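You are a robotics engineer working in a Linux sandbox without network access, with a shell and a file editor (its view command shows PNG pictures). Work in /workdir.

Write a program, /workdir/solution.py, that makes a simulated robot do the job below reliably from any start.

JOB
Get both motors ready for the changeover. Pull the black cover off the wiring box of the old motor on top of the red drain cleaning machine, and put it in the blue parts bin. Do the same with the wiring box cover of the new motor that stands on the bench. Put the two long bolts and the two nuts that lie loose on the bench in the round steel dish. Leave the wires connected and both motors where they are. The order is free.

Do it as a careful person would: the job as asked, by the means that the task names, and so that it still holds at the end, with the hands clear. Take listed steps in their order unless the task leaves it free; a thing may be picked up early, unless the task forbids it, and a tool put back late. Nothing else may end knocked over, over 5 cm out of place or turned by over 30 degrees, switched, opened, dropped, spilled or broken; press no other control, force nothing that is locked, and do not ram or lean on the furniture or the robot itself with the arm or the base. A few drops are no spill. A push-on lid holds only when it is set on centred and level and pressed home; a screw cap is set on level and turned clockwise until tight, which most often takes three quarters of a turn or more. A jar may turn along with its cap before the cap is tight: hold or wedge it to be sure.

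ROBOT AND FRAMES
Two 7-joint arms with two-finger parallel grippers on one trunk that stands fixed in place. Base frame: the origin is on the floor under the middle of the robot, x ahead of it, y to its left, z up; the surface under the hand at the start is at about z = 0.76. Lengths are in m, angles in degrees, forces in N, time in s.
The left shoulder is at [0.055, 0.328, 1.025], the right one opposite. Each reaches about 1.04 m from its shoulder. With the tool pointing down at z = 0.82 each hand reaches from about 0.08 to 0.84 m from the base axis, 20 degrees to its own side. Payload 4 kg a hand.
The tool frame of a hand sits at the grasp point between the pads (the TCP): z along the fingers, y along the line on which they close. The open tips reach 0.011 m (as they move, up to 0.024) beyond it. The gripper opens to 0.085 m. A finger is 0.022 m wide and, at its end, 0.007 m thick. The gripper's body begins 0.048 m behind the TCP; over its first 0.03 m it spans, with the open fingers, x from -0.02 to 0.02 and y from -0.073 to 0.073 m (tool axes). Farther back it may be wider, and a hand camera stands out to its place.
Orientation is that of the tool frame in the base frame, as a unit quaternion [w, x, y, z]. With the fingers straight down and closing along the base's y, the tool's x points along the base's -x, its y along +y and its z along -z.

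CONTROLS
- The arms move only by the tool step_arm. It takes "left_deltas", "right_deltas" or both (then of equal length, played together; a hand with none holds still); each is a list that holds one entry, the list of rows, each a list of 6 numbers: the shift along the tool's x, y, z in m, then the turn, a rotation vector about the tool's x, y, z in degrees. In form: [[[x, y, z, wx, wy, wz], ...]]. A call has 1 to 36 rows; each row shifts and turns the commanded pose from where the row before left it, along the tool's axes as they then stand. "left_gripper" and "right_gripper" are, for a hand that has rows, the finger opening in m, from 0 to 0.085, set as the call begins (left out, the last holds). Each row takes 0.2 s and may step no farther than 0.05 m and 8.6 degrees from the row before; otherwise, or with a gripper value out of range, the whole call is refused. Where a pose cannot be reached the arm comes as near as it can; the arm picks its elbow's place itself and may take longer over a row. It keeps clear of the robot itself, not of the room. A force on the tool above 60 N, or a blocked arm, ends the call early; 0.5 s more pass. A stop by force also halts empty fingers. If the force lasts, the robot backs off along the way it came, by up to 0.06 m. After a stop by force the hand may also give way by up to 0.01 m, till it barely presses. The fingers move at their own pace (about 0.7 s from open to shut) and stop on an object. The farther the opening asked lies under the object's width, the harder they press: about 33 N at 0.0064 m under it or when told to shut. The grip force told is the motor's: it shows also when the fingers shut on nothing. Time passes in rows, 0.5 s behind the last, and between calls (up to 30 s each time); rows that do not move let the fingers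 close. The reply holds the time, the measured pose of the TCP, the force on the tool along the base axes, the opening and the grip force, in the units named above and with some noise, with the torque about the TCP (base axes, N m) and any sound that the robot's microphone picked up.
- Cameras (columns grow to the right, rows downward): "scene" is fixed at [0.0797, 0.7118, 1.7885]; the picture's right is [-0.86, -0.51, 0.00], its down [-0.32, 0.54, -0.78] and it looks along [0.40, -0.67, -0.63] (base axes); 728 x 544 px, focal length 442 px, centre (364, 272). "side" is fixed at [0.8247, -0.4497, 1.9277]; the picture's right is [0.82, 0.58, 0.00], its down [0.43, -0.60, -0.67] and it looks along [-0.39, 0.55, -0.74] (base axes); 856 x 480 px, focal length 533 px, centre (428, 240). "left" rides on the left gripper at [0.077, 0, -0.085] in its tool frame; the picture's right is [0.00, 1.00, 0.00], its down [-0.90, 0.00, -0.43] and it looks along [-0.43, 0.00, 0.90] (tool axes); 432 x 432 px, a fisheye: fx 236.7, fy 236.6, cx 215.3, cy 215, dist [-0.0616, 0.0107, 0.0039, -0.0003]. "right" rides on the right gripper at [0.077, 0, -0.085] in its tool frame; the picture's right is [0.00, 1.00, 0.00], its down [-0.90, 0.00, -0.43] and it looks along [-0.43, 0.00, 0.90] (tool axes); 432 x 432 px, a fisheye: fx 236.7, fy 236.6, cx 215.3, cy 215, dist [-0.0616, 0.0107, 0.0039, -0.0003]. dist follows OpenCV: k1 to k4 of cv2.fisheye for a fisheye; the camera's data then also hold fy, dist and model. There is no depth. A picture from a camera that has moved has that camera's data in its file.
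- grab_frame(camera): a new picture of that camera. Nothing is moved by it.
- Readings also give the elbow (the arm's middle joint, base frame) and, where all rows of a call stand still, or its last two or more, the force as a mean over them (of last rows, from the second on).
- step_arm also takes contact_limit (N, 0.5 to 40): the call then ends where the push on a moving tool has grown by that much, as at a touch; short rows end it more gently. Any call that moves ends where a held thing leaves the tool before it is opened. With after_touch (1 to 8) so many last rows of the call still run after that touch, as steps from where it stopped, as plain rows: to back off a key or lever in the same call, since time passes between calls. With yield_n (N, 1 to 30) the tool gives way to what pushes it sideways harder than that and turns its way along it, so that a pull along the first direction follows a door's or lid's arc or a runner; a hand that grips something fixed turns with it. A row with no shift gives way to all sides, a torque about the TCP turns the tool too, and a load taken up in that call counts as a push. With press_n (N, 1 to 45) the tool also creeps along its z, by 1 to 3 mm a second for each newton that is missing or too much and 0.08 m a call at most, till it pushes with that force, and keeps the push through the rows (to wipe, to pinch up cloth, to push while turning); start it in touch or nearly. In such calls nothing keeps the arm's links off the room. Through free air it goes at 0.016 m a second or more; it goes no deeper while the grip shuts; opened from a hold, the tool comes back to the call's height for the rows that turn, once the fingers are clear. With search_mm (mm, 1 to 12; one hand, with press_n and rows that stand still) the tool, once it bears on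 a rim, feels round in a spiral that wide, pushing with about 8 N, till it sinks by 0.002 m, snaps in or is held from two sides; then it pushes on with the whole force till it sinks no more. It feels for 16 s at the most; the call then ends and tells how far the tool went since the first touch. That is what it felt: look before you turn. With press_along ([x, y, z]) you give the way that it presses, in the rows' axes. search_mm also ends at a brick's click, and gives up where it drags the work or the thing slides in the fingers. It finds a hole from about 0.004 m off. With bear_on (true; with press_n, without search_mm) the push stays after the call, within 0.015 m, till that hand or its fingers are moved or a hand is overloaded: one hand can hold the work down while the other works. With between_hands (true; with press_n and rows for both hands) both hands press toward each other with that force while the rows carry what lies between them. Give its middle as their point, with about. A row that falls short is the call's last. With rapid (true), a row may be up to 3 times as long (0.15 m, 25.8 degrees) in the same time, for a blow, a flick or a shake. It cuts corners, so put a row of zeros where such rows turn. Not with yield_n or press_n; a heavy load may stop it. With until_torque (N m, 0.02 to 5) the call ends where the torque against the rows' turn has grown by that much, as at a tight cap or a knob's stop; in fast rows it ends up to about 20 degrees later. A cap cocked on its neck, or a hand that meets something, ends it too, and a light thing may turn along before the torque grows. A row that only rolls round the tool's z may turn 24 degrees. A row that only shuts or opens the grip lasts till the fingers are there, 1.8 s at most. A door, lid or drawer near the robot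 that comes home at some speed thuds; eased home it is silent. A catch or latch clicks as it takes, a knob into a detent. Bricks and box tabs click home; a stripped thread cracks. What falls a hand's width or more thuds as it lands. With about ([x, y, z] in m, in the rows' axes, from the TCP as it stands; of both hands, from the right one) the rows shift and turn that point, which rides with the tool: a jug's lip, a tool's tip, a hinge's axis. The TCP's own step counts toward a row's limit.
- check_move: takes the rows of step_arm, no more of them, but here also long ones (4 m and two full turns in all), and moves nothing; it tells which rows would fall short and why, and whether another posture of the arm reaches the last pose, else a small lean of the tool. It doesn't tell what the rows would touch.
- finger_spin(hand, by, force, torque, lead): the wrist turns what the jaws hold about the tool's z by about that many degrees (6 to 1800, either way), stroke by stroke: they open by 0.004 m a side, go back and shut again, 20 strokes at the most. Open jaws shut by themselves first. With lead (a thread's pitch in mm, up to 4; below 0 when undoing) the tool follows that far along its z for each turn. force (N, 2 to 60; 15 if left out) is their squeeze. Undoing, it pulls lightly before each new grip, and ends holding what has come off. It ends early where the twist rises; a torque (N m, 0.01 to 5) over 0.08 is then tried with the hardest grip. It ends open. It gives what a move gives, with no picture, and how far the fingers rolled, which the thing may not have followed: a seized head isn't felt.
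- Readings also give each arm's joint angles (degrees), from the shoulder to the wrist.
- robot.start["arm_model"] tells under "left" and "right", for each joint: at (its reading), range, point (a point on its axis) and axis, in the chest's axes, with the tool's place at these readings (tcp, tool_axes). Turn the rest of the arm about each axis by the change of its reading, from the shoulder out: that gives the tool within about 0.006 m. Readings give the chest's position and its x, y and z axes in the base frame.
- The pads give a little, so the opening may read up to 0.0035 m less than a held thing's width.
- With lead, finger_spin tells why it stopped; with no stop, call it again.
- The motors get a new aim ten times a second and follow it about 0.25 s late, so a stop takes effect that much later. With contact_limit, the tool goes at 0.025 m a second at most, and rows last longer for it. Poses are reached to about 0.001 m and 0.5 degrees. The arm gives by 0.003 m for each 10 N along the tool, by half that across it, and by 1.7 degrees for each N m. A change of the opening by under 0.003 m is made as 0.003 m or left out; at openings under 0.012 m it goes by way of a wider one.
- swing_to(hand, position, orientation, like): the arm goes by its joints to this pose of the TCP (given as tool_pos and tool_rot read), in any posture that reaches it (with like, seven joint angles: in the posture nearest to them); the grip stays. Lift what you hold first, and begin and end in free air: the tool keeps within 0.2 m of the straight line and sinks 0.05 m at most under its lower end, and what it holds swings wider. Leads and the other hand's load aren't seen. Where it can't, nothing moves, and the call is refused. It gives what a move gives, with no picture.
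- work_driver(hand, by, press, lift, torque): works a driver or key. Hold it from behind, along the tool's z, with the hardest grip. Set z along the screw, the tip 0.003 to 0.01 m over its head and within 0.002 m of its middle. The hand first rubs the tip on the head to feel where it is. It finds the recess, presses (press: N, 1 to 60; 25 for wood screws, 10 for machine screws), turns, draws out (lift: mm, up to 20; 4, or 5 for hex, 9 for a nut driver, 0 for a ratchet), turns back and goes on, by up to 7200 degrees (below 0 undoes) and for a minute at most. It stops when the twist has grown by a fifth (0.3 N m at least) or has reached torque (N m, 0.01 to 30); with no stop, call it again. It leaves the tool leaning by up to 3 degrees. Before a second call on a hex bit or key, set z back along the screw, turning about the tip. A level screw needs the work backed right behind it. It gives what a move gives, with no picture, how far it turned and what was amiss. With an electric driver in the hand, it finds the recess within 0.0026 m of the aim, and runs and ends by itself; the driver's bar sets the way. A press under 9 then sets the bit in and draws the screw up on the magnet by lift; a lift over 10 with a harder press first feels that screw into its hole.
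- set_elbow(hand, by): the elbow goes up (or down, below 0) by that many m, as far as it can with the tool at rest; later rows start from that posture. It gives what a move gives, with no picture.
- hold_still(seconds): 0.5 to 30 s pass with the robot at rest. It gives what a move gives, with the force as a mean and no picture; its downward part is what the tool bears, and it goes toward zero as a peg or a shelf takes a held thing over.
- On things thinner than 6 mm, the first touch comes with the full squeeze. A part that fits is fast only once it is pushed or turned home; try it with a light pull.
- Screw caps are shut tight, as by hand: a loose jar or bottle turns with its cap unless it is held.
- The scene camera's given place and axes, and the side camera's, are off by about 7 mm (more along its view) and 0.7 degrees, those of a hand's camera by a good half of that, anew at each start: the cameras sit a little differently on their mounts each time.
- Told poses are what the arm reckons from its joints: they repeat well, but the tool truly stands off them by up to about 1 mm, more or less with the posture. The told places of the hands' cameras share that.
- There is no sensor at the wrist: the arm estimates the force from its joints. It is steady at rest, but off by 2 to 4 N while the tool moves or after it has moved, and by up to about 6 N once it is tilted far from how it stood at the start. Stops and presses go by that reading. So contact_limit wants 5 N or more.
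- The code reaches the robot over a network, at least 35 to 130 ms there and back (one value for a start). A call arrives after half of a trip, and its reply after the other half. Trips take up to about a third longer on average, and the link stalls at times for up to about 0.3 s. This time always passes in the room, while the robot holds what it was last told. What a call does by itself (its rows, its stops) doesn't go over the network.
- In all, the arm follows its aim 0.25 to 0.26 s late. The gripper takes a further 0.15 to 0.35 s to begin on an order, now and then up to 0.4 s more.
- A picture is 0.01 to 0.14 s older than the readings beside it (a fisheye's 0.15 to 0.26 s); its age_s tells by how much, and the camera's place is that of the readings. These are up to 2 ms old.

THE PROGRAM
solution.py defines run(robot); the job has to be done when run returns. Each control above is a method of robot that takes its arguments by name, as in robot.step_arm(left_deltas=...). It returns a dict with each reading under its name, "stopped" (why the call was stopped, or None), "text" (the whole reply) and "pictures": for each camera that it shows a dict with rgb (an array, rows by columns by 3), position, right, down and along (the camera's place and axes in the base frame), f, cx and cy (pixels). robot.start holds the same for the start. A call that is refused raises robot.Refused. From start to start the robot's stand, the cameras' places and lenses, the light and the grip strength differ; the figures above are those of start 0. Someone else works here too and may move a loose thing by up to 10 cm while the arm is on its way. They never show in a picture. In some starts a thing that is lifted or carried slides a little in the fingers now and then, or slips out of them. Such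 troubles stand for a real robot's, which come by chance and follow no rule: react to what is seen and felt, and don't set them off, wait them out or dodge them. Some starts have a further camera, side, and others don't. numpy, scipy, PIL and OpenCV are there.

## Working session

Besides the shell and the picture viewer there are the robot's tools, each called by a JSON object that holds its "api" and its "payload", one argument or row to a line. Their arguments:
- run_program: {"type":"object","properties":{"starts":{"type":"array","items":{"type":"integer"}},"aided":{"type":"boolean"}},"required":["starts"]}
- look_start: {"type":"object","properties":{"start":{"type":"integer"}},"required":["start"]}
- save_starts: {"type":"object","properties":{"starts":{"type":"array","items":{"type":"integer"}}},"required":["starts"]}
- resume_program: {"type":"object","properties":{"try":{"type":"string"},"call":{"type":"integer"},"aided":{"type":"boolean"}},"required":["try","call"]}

Start 0 reads:
clock: 0.0
left_tool_pos: [0.3734, 0.3355, 1.1294]
left_tool_rot: [0.0, 0.0, 1.0, 0.0]
left_wrist_force: [0.0, 0.0, 0.0]
left_wrist_torque: [0.0, 0.0, 0.0]
left_width: 0.085
left_grasp_force: 0.0
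left_joint angles: [-106.6, -14.6, -83.4, 89.8, -14.6, 91.9, -157.1]
left_elbow: [0.0809, 0.2191, 1.4302]
right_tool_pos: [0.3735, -0.335, 1.1294]
right_tool_rot: [0.001, -0.001, 1.0, 0.0]
right_wrist_force: [0.0, 0.0, 0.0]
right_wrist_torque: [0.0, 0.0, 0.0]
right_width: 0.085
right_grasp_force: 0.0
right_joint angles: [-109.7, -22.0, -76.3, 89.9, -21.5, 95.2, -147.5]
right_elbow: [0.105, -0.1731, 1.413]
chest position: [-0.0, -0.0001, 1.025]
chest axes: [[1.0, 0.0, 0.0], [0.0, 1.0, 0.0], [0.0, 0.0, 1.0]]
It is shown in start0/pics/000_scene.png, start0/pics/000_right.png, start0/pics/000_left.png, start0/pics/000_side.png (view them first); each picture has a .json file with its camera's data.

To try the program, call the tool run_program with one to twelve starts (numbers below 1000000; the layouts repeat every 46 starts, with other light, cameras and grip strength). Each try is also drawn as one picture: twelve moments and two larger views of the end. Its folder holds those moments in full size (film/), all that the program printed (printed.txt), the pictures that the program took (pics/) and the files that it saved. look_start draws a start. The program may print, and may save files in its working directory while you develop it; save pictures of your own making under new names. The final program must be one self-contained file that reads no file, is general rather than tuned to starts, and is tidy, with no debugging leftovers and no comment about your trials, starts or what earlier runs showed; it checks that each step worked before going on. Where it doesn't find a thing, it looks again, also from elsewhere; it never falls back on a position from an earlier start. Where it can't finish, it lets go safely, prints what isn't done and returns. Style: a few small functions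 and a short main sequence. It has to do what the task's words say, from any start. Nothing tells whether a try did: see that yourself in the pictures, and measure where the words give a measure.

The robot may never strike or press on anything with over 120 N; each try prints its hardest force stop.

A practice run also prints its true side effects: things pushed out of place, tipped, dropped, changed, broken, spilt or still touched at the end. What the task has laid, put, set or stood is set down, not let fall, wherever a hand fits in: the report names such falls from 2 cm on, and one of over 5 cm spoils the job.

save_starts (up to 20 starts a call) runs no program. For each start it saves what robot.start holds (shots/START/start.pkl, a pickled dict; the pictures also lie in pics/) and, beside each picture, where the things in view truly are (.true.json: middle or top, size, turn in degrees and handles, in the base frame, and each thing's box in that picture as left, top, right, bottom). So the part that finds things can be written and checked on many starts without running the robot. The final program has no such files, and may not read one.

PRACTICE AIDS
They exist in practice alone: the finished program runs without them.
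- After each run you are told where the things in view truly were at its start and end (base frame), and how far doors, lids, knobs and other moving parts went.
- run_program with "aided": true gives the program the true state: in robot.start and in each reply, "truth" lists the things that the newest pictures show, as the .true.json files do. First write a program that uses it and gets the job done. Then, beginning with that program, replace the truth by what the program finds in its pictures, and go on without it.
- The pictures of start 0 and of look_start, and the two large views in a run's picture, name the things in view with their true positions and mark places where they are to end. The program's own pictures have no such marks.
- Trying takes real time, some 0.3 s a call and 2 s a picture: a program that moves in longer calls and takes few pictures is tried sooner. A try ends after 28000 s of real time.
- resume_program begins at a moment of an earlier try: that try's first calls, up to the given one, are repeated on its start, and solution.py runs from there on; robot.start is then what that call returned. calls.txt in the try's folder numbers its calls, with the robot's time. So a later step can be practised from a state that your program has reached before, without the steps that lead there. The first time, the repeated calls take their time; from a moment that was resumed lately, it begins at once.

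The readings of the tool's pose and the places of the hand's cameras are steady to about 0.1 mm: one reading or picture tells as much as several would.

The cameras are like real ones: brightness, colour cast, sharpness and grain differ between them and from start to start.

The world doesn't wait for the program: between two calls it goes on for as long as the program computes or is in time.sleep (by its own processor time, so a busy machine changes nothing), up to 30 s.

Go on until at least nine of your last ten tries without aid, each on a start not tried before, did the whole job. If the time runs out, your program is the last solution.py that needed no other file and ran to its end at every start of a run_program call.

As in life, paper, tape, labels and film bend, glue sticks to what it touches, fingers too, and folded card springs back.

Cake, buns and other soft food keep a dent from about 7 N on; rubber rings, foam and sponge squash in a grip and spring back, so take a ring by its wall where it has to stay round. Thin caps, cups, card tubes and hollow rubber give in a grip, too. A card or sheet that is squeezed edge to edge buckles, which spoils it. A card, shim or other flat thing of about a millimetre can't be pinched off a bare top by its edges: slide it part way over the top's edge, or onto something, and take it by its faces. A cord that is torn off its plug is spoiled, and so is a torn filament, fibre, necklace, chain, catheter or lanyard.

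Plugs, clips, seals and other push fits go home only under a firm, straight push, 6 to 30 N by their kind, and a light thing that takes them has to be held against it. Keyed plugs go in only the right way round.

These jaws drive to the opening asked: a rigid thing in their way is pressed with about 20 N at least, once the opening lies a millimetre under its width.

```bash
cd /workdir; ls -laR . | head -50; cat start0/pics/*.json; nproc; python3 -c "import cv2,scipy,numpy;print(cv2.__version__,scipy.__version__,numpy.__version__)"; pip list 2>/dev/null
```

```text
.:
total 16
drwxr-xr-x  4 agent agent 4096 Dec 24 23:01 .
drwxr-xr-x 22 root  root  4096 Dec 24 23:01 ..
drwxr-xr-x  2 agent agent 4096 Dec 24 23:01 pics
drwxr-xr-x  3 agent agent 4096 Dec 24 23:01 start0

./pics:
total 8
drwxr-xr-x 2 agent agent 4096 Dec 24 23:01 .
drwxr-xr-x 4 agent agent 4096 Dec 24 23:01 ..

./start0:
total 12
drwxr-xr-x 3 agent agent 4096 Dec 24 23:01 .
drwxr-xr-x 4 agent agent 4096 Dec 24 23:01 ..
drwxr-xr-x 2 agent agent 4096 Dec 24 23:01 pics

./start0/pics:
total 1864
drwxr-xr-x 2 agent agent   4096 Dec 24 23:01 .
drwxr-xr-x 3 agent agent   4096 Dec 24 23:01 ..
-rw-r--r-- 1 agent agent    274 Jan  1  1970 000_left.json
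-rw-r--r-- 1 agent agent 278534 Jan  1  1970 000_left.png
-rw-r--r-- 1 agent agent    271 Jan  1  1970 000_right.json
-rw-r--r-- 1 agent agent 290541 Jan  1  1970 000_right.png
-rw-r--r-- 1 agent agent    199 Jan  1  1970 000_scene.json
-rw-r--r-- 1 agent agent 639540 Jan  1  1970 000_scene.png
-rw-r--r-- 1 agent agent    196 Jan  1  1970 000_side.json
-rw-r--r-- 1 agent agent 664697 Jan  1  1970 000_side.png
{"position": [0.2962, 0.3364, 1.2141], "right": [-0.0022, 1.0, -0.0012], "down": [0.9028, 0.0026, 0.4302], "along": [0.4302, -0.0001, -0.9028], "f": 236.7, "cx": 215.3, "cy": 215.0, "fy": 236.6, "dist": [-0.0616, 0.0107, 0.0039, -0.0003], "model": "fisheye", "age_s": 0.222}{"position": [0.2967, -0.3351, 1.2131], "right": [-0.0043, 1.0, -0.0004], "down": [0.9024, 0.004, 0.431], "along": [0.431, 0.0015, -0.9024], "f": 236.7, "cx": 215.3, "cy": 215.0, "fy": 236.6, "dist": [-0.0616, 0.0107, 0.0039, -0.0003], "model": "fisheye", "age_s": 0.222}{"position": [0.0797, 0.7118, 1.7885], "right": [-0.8585, -0.5128, 0.0], "down": [-0.3214, 0.5382, -0.7791], "along": [0.3995, -0.6689, -0.6269], "f": 442.3, "cx": 364.0, "cy": 272.0, "age_s": 0.088}{"position": [0.8247, -0.4497, 1.9277], "right": [0.8162, 0.5777, 0.0], "down": [0.428, -0.6047, -0.6716], "along": [-0.388, 0.5482, -0.7409], "f": 533.0, "cx": 428.0, "cy": 240.0, "age_s": 0.113}2
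4.12.0 1.16.1 2.3.5
```

View /workdir/start0/pics/000_scene.png

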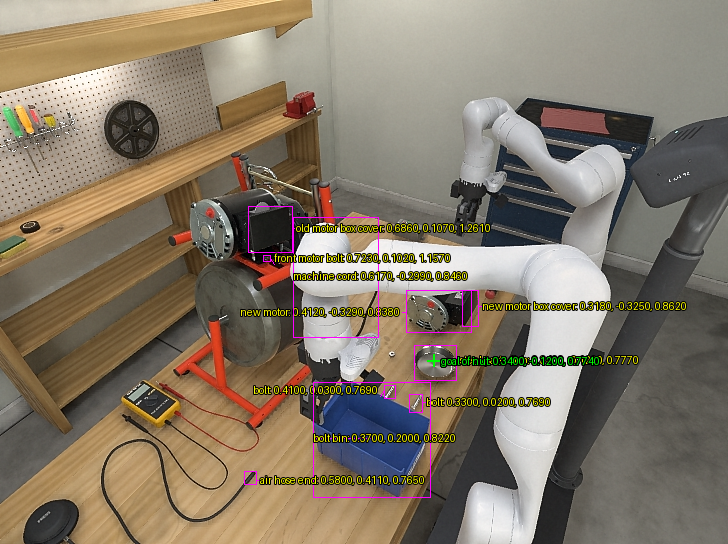

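View /workdir/start0/pics/000_side.png

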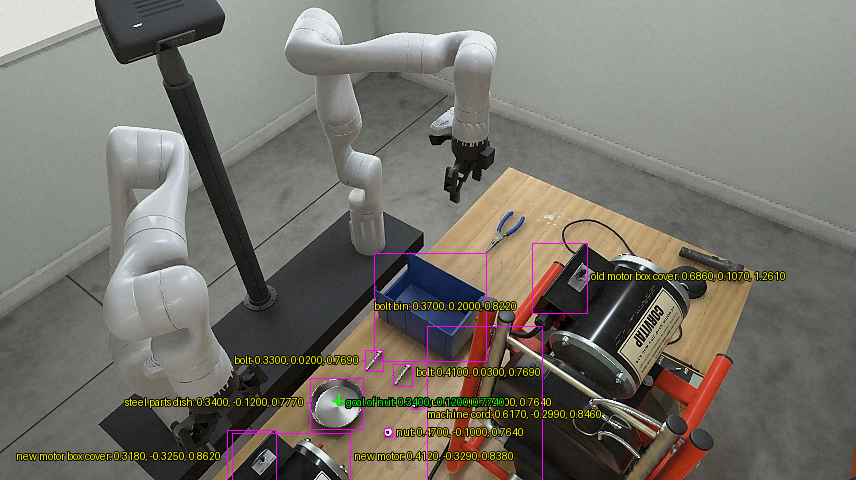

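View /workdir/start0/pics/000_left.png

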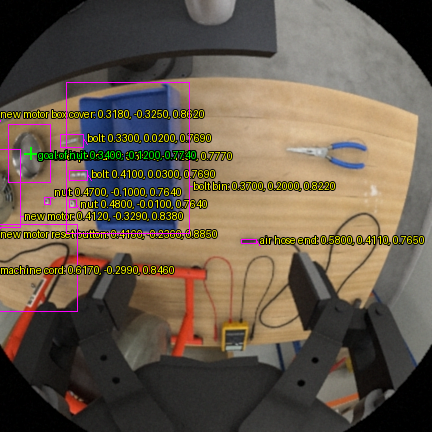

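View /workdir/start0/pics/000_right.png

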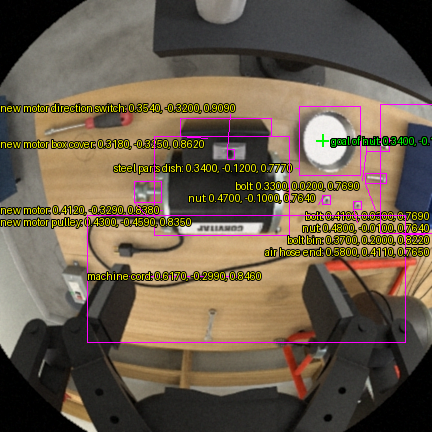

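{"api": "save_starts", "payload": {
  "starts": [0,1,2,3,4,5,6,7,8,9,10,11,12,13,14,15,16,17,18,19]
}}

```text
shots/0: start.pkl, pics/000_scene.true.json, pics/000_right.true.json, pics/000_left.true.json, pics/000_side.true.json
shots/1: start.pkl, pics/000_scene.true.json, pics/000_right.true.json, pics/000_left.true.json, pics/000_side.true.json
shots/2: start.pkl, pics/000_scene.true.json, pics/000_right.true.json, pics/000_left.true.json, pics/000_side.true.json
shots/3: start.pkl, pics/000_scene.true.json, pics/000_right.true.json, pics/000_left.true.json, pics/000_side.true.json
shots/4: start.pkl, pics/000_scene.true.json, pics/000_right.true.json, pics/000_left.true.json, pics/000_side.true.json
shots/5: start.pkl, pics/000_scene.true.json, pics/000_right.true.json, pics/000_left.true.json, pics/000_side.true.json
shots/6: start.pkl, pics/000_scene.true.json, pics/000_right.true.json, pics/000_left.true.json, pics/000_side.true.json
shots/7: start.pkl, pics/000_scene.true.json, pics/000_right.true.json, pics/000_left.true.json, pics/000_side.true.json
shots/8: start.pkl, pics/000_scene.true.json, pics/000_right.true.json, pics/000_left.true.json, pics/000_side.true.json
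shots/9: start.pkl, pics/000_scene.true.json, pics/000_right.true.json, pics/000_left.true.json, pics/000_side.true.json
shots/10: start.pkl, pics/000_scene.true.json, pics/000_right.true.json, pics/000_left.true.json, pics/000_side.true.json
shots/11: start.pkl, pics/000_scene.true.json, pics/000_right.true.json, pics/000_left.true.json, pics/000_side.true.json
shots/12: start.pkl, pics/000_scene.true.json, pics/000_right.true.json, pics/000_left.true.json, pics/000_side.true.json
shots/13: start.pkl, pics/000_scene.true.json, pics/000_right.true.json, pics/000_left.true.json, pics/000_side.true.json
shots/14: start.pkl, pics/000_scene.true.json, pics/000_right.true.json, pics/000_left.true.json, pics/000_side.true.json
shots/15: start.pkl, pics/000_scene.true.json, pics/000_right.true.json, pics/000_left.true.json, pics/000_side.true.json
shots/16: start.pkl, pics/000_scene.true.json, pics/000_right.true.json, pics/000_left.true.json, pics/000_side.true.json
shots/17: start.pkl, pics/000_scene.true.json, pics/000_right.true.json, pics/000_left.true.json, pics/000_side.true.json
shots/18: start.pkl, pics/000_scene.true.json, pics/000_right.true.json, pics/000_left.true.json, pics/000_side.true.json
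shots/19: start.pkl, pics/000_scene.true.json, pics/000_right.true.json, pics/000_left.true.json, pics/000_side.true.json
```

```bash
cd /workdir; ls -R shots/0; cat shots/0/pics/000_side.true.json; echo; cat shots/0/pics/000_right.true.json; python3 -c "
import pickle
d=pickle.load(open('shots/0/start.pkl','rb'))
for k,v in d.items():
    if k!='pictures': print(k,v)
for k,v in d['pictures'].items(): print(k,{a:b for a,b in v.items() if a!='rgb'})
"
```

```text
shots/0:
pics
start.pkl

shots/0/pics:
000_left.json
000_left.png
000_left.true.json
000_right.json
000_right.png
000_right.true.json
000_scene.json
000_scene.png
000_scene.true.json
000_side.json
000_side.png
000_side.true.json
{"time_s": 0.0, "things": [{"name": "bolt bin", "top": [0.37, 0.2, 0.764], "size": [0.136, 0.221], "yaw": -90.0}, {"name": "bolt", "centre": [0.33, 0.02, 0.769], "size": [0.058, 0.02, 0.017], "yaw": -90.0, "tilt": 0, "foot_top_z": [0.76, 0.777], "box": [365, 350, 383, 371]}, {"name": "steel parts dish", "centre": [0.34, -0.12, 0.777], "size": [0.12, 0.117, 0.034], "yaw": -90.0, "tilt": 0, "foot_top_z": [0.76, 0.794], "box": [310, 378, 363, 429]}, {"name": "bolt", "centre": [0.41, 0.03, 0.769], "size": [0.058, 0.02, 0.017], "yaw": -90.0, "tilt": 0, "foot_top_z": [0.76, 0.777], "box": [393, 364, 412, 386]}, {"name": "nut", "centre": [0.48, -0.01, 0.764], "size": [0.019, 0.016, 0.008], "yaw": -90.0, "tilt": 0, "foot_top_z": [0.76, 0.768], "box": [411, 400, 420, 409]}, {"name": "nut", "centre": [0.47, -0.1, 0.764], "size": [0.019, 0.016, 0.008], "yaw": -90.0, "tilt": 0, "foot_top_z": [0.76, 0.768], "box": [384, 428, 392, 437]}, {"name": "new motor direction switch", "centre": [0.354, -0.32, 0.909], "handles": [[0.355, -0.32, 0.914]], "moves": "turns", "axis": [0.98, 0.0, -0.21], "pivot": [0.351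, -0.32, 0.896], "now": -0.0, "shut_open": [-24.0, 24.0]}, {"name": "new motor reset button", "centre": [0.416, -0.236, 0.885], "handles": [[0.416, -0.23, 0.885]], "moves": "slides", "axis": [0.0, -1.0, 0.0], "now": -0.0, "shut_open": [0.0, 0.003]}, {"name": "new motor box cover", "centre": [0.318, -0.325, 0.862], "size": [0.119, 0.08, 0.007], "yaw": -90.0, "tilt": 78, "foot_top_z": [0.822, 0.902], "box": [227, 430, 276, 480]}, {"name": "new motor", "centre": [0.412, -0.329, 0.838], "size": [0.186, 0.204, 0.155], "yaw": -90.0, "tilt": 0, "foot_top_z": [0.76, 0.915], "box": [232, 433, 350, 480]}, {"name": "new motor pulley", "centre": [0.43, -0.459, 0.835], "moves": "turns", "axis": [0.0, -1.0, 0.0], "pivot": [0.43, -0.455, 0.835], "now": 0.0, "shut_open": [0.0, 360.0]}, {"name": "bolt bin", "centre": [0.37, 0.2, 0.822], "size": [0.15, 0.235, 0.125], "yaw": -90.0, "tilt": 0, "foot_top_z": [0.76, 0.885], "handles": [[0.256, 0.2, 0.825]], "box": [374, 253, 486, 361]}, {"name": "machine cord", "centre": [0.617, -0.299, 0.846], "corners": [[0.701, 0.021, 1.239], [0.63, 0.016, 1.15], [0.529, -0.626, 0.765], [0.656, -0.624, 0.765]], "top_z": 1.239, "box": [427, 326, 542, 480]}, {"name": "old motor box cover", "centre": [0.686, 0.107, 1.261], "size": [0.119, 0.08, 0.007], "yaw": -96.0, "tilt": 78, "foot_top_z": [1.209, 1.313], "box": [532, 243, 587, 313]}, {"name": "front motor bolt", "centre": [0.723, 0.102, 1.157], "size": [0.017, 0.017, 0.02], "yaw": -96.0, "tilt": 13, "foot_top_z": [1.145, 1.168]}, {"name": "air hose end", "centre": [0.58, 0.411, 0.765], "size": [0.01, 0.011, 0.032], "yaw": 103.0, "tilt": 90, "foot_top_z": [0.76, 0.77]}]}
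{"time_s": 0.0, "things": [{"name": "bolt bin", "top": [0.37, 0.2, 0.764], "size": [0.136, 0.221], "yaw": -90.0}, {"name": "bolt", "centre": [0.33, 0.02, 0.769], "size": [0.058, 0.02, 0.017], "yaw": -90.0, "tilt": 0, "foot_top_z": [0.76, 0.777], "box": [366, 138, 389, 151]}, {"name": "steel parts dish", "centre": [0.34, -0.12, 0.777], "size": [0.12, 0.117, 0.034], "yaw": -90.0, "tilt": 0, "foot_top_z": [0.76, 0.794], "box": [299, 106, 360, 175]}, {"name": "bolt", "centre": [0.41, 0.03, 0.769], "size": [0.058, 0.02, 0.017], "yaw": -90.0, "tilt": 0, "foot_top_z": [0.76, 0.777], "box": [365, 173, 386, 183]}, {"name": "nut", "centre": [0.48, -0.01, 0.764], "size": [0.019, 0.016, 0.008], "yaw": -90.0, "tilt": 0, "foot_top_z": [0.76, 0.768], "box": [353, 201, 361, 209]}, {"name": "nut", "centre": [0.47, -0.1, 0.764], "size": [0.019, 0.016, 0.008], "yaw": -90.0, "tilt": 0, "foot_top_z": [0.76, 0.768], "box": [322, 195, 330, 204]}, {"name": "new motor direction switch", "centre": [0.354, -0.32, 0.909], "handles": [[0.355, -0.32, 0.914]], "moves": "turns", "axis": [0.98, 0.0, -0.21], "pivot": [0.351, -0.32, 0.896], "now": -0.0, "shut_open": [-24.0, 24.0], "box": [227, 149, 234, 159]}, {"name": "new motor reset button", "centre": [0.416, -0.236, 0.885], "handles": [[0.416, -0.23, 0.885]], "moves": "slides", "axis": [0.0, -1.0, 0.0], "now": -0.0, "shut_open": [0.0, 0.003]}, {"name": "new motor box cover", "centre": [0.318, -0.325, 0.862], "size": [0.119, 0.08, 0.007], "yaw": -90.0, "tilt": 78, "foot_top_z": [0.822, 0.902], "box": [180, 118, 271, 136]}, {"name": "new motor", "centre": [0.412, -0.329, 0.838], "size": [0.186, 0.204, 0.155], "yaw": -90.0, "tilt": 0, "foot_top_z": [0.76, 0.915], "box": [154, 136, 289, 235]}, {"name": "new motor pulley", "centre": [0.43, -0.459, 0.835],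 "moves": "turns", "axis": [0.0, -1.0, 0.0], "pivot": [0.43, -0.455, 0.835], "now": 0.0, "shut_open": [0.0, 360.0], "box": [134, 181, 161, 202]}, {"name": "bolt bin", "centre": [0.37, 0.2, 0.822], "size": [0.15, 0.235, 0.125], "yaw": -90.0, "tilt": 0, "foot_top_z": [0.76, 0.885], "handles": [[0.256, 0.2, 0.825]], "box": [380, 104, 469, 233]}, {"name": "machine cord", "centre": [0.617, -0.299, 0.846], "corners": [[0.701, 0.021, 1.239], [0.63, 0.016, 1.15], [0.529, -0.626, 0.765], [0.656, -0.624, 0.765]], "top_z": 1.239, "box": [87, 215, 405, 342]}, {"name": "old motor box cover", "centre": [0.686, 0.107, 1.261], "size": [0.119, 0.08, 0.007], "yaw": -96.0, "tilt": 78, "foot_top_z": [1.209, 1.313]}, {"name": "front motor bolt", "centre": [0.723, 0.102, 1.157], "size": [0.017, 0.017, 0.02], "yaw": -96.0, "tilt": 13, "foot_top_z": [1.145, 1.168]}, {"name": "air hose end", "centre": [0.58, 0.411, 0.765], "size": [0.01, 0.011, 0.032], "yaw": 103.0, "tilt": 90, "foot_top_z": [0.76, 0.77], "box": [432, 234, 438, 237]}]}stopped None
text clock: 0.0
left_tool_pos: [0.3734, 0.3355, 1.1294]
left_tool_rot: [0.0, 0.0, 1.0, 0.0]
left_wrist_force: [0.0, 0.0, 0.0]
left_wrist_torque: [0.0, 0.0, 0.0]
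left_width: 0.085
left_grasp_force: 0.0
left_joint angles: [-106.6, -14.6, -83.4, 89.8, -14.6, 91.9, -157.1]
left_elbow: [0.0809, 0.2191, 1.4302]
right_tool_pos: [0.3735, -0.335, 1.1294]
right_tool_rot: [0.001, -0.001, 1.0, 0.0]
right_wrist_force: [0.0, 0.0, 0.0]
right_wrist_torque: [0.0, 0.0, 0.0]
right_width: 0.085
right_grasp_force: 0.0
right_joint angles: [-109.7, -22.0, -76.3, 89.9, -21.5, 95.2, -147.5]
right_elbow: [0.105, -0.1731, 1.413]
chest position: [-0.0, -0.0001, 1.025]
chest axes: [[1.0, 0.0, 0.0], [0.0, 1.0, 0.0], [0.0, 0.0, 1.0]]
clock 0.0
left_tool_pos [0.3734, 0.3355, 1.1294]
left_tool_rot [0.0, 0.0, 1.0, 0.0]
left_wrist_force [0.0, 0.0, 0.0]
left_wrist_torque [0.0, 0.0, 0.0]
left_width 0.085
left_grasp_force 0.0
left_joint angles [-106.6, -14.6, -83.4, 89.8, -14.6, 91.9, -157.1]
left_elbow [0.0809, 0.2191, 1.4302]
right_tool_pos [0.3735, -0.335, 1.1294]
right_tool_rot [0.001, -0.001, 1.0, 0.0]
right_wrist_force [0.0, 0.0, 0.0]
right_wrist_torque [0.0, 0.0, 0.0]
right_width 0.085
right_grasp_force 0.0
right_joint angles [-109.7, -22.0, -76.3, 89.9, -21.5, 95.2, -147.5]
right_elbow [0.105, -0.1731, 1.413]
chest position [-0.0, -0.0001, 1.025]
chest axes [[1.0, 0.0, 0.0], [0.0, 1.0, 0.0], [0.0, 0.0, 1.0]]
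arm_model {'left': {'at': [-106.59, -14.61, -83.36, 89.81, -14.57, 91.86, -157.05], 'range': [[-175.0, 175.0], [-126.0, 126.0], [-175.0, 175.0], [2.0, 145.0], [-175.0, 175.0], [-117.0, 117.0], [-175.0, 175.0]], 'point': [[0.06, 0.33, -0.1284], [0.0548, 0.3285, 0.0], [0.0639, 0.2758, 0.2036], [0.0815, 0.2193, 0.4056], [0.2758, 0.2949, 0.4107], [0.3733, 0.336, 0.4141], [0.3734, 0.3357, 0.2467]], 'axis': [[0.0, 0.0, -1.0], [-0.9584, -0.2855, 0.0], [0.072, -0.2418, 0.9677], [-0.3852, 0.8882, 0.2506], [0.9203, 0.39, 0.0324], [-0.3902, 0.9207, -0.0009], [0.0003, -0.0008, -1.0]], 'slides': [False, False, False, False, False, False, False], 'tcp': [0.3735, 0.3356, 0.1046], 'tool_axes': [[-1.0, -0.0003, -0.0003], [-0.0003, 1.0, -0.0008], [0.0003, -0.0008, -1.0]]}, 'right': {'at': [-109.67, -21.99, -76.32, 89.86, -21.47, 95.15, -147.53], 'range': [[-175.0, 175.0], [-126.0, 126.0], [-175.0, 175.0], [2.0, 145.0], [-175.0, 175.0], [-117.0, 117.0], [-175.0, 175.0]], 'point': [[0.06, -0.33, -0.1284], [0.0549, -0.3282, 0.0], [0.0755, -0.2519, 0.1951], [0.1053, -0.1728, 0.3878], [0.2841, -0.279, 0.4044], [0.3733, -0.3352, 0.414], [0.3736, -0.3351, 0.2466]], 'axis': [[0.0, 0.0, 1.0], [0.9416, -0.3367, 0.0], [-0.126, -0.3525, -0.9273], [0.526, 0.7688, -0.3638], [-0.8414, 0.5327, -0.0907], [0.5349, 0.8449, 0.0007], [-0.0012, -0.0001, 1.0]], 'slides': [False, False, False, False, False, False, False], 'tcp': [0.3737, -0.335, 0.1045], 'tool_axes': [[-1.0, -0.0024, -0.0012], [-0.0024, 1.0, 0.0001], [0.0012, 0.0001, -1.0]]}}
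scene {'position': array([0.0797, 0.7118, 1.7885]), 'right': array([-0.8585, -0.5128,  0.    ]), 'down': array([-0.3214,  0.5382, -0.7791]), 'along': array([ 0.3995, -0.6689, -0.6269]), 'f': 442.3, 'cx': 364.0, 'cy': 272.0, 'age_s': 0.088}
right {'position': array([ 0.2967, -0.3351,  1.2131]), 'right': array([-4.3e-03,  1.0e+00, -4.0e-04]), 'down': array([0.9024, 0.004 , 0.431 ]), 'along': array([ 0.431 ,  0.0015, -0.9024]), 'f': 236.7, 'cx': 215.3, 'cy': 215.0, 'fy': 236.6, 'dist': array([-0.0616,  0.0107,  0.0039, -0.0003]), 'model': 'fisheye', 'age_s': 0.222}
left {'position': array([0.2962, 0.3364, 1.2141]), 'right': array([-0.0022,  1.    , -0.0012]), 'down': array([0.9028, 0.0026, 0.4302]), 'along': array([ 4.302e-01, -1.000e-04, -9.028e-01]), 'f': 236.7, 'cx': 215.3, 'cy': 215.0, 'fy': 236.6, 'dist': array([-0.0616,  0.0107,  0.0039, -0.0003]), 'model': 'fisheye', 'age_s': 0.222}
side {'position': array([ 0.8247, -0.4497,  1.9277]), 'right': array([0.8162, 0.5777, 0.    ]), 'down': array([ 0.428 , -0.6047, -0.6716]), 'along': array([-0.388 ,  0.5482, -0.7409]), 'f': 533.0, 'cx': 428.0, 'cy': 240.0, 'age_s': 0.113}
```

{"api": "save_starts", "payload": {
  "starts": [20,21,22,23,24,25,26,27,28,29,30,31,32,33,34,35,36,37,38,39]
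}}

```text
shots/20: start.pkl, pics/000_scene.true.json, pics/000_right.true.json, pics/000_left.true.json, pics/000_side.true.json
shots/21: start.pkl, pics/000_scene.true.json, pics/000_right.true.json, pics/000_left.true.json, pics/000_side.true.json
shots/22: start.pkl, pics/000_scene.true.json, pics/000_right.true.json, pics/000_left.true.json, pics/000_side.true.json
shots/23: start.pkl, pics/000_scene.true.json, pics/000_right.true.json, pics/000_left.true.json, pics/000_side.true.json
shots/24: start.pkl, pics/000_scene.true.json, pics/000_right.true.json, pics/000_left.true.json, pics/000_side.true.json
shots/25: start.pkl, pics/000_scene.true.json, pics/000_right.true.json, pics/000_left.true.json, pics/000_side.true.json
shots/26: start.pkl, pics/000_scene.true.json, pics/000_right.true.json, pics/000_left.true.json, pics/000_side.true.json
shots/27: start.pkl, pics/000_scene.true.json, pics/000_right.true.json, pics/000_left.true.json, pics/000_side.true.json
shots/28: start.pkl, pics/000_scene.true.json, pics/000_right.true.json, pics/000_left.true.json, pics/000_side.true.json
shots/29: start.pkl, pics/000_scene.true.json, pics/000_right.true.json, pics/000_left.true.json, pics/000_side.true.json
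shots/30: start.pkl, pics/000_scene.true.json, pics/000_right.true.json, pics/000_left.true.json, pics/000_side.true.json
shots/31: start.pkl, pics/000_scene.true.json, pics/000_right.true.json, pics/000_left.true.json, pics/000_side.true.json
shots/32: start.pkl, pics/000_scene.true.json, pics/000_right.true.json, pics/000_left.true.json, pics/000_side.true.json
shots/33: start.pkl, pics/000_scene.true.json, pics/000_right.true.json, pics/000_left.true.json, pics/000_side.true.json
shots/34: start.pkl, pics/000_scene.true.json, pics/000_right.true.json, pics/000_left.true.json, pics/000_side.true.json
shots/35: start.pkl, pics/000_scene.true.json, pics/000_right.true.json, pics/000_left.true.json, pics/000_side.true.json
shots/36: start.pkl, pics/000_scene.true.json, pics/000_right.true.json, pics/000_left.true.json, pics/000_side.true.json
shots/37: start.pkl, pics/000_scene.true.json, pics/000_right.true.json, pics/000_left.true.json, pics/000_side.true.json
shots/38: start.pkl, pics/000_scene.true.json, pics/000_right.true.json, pics/000_left.true.json, pics/000_side.true.json
shots/39: start.pkl, pics/000_scene.true.json, pics/000_right.true.json, pics/000_left.true.json, pics/000_side.true.json
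```

{"api": "save_starts", "payload": {
  "starts": [40,41,42,43,44,45,46,47,48,49,50,51]
}}

```text
shots/40: start.pkl, pics/000_scene.true.json, pics/000_right.true.json, pics/000_left.true.json, pics/000_side.true.json
shots/41: start.pkl, pics/000_scene.true.json, pics/000_right.true.json, pics/000_left.true.json, pics/000_side.true.json
shots/42: start.pkl, pics/000_scene.true.json, pics/000_right.true.json, pics/000_left.true.json, pics/000_side.true.json
shots/43: start.pkl, pics/000_scene.true.json, pics/000_right.true.json, pics/000_left.true.json, pics/000_side.true.json
shots/44: start.pkl, pics/000_scene.true.json, pics/000_right.true.json, pics/000_left.true.json, pics/000_side.true.json
shots/45: start.pkl, pics/000_scene.true.json, pics/000_right.true.json, pics/000_left.true.json, pics/000_side.true.json
shots/46: start.pkl, pics/000_scene.true.json, pics/000_right.true.json, pics/000_left.true.json, pics/000_side.true.json
shots/47: start.pkl, pics/000_scene.true.json, pics/000_right.true.json, pics/000_left.true.json, pics/000_side.true.json
shots/48: start.pkl, pics/000_scene.true.json, pics/000_right.true.json, pics/000_left.true.json, pics/000_side.true.json
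shots/49: start.pkl, pics/000_scene.true.json, pics/000_right.true.json, pics/000_left.true.json, pics/000_side.true.json
shots/50: start.pkl, pics/000_scene.true.json, pics/000_right.true.json, pics/000_left.true.json, pics/000_side.true.json
shots/51: start.pkl, pics/000_scene.true.json, pics/000_right.true.json, pics/000_left.true.json, pics/000_side.true.json
```

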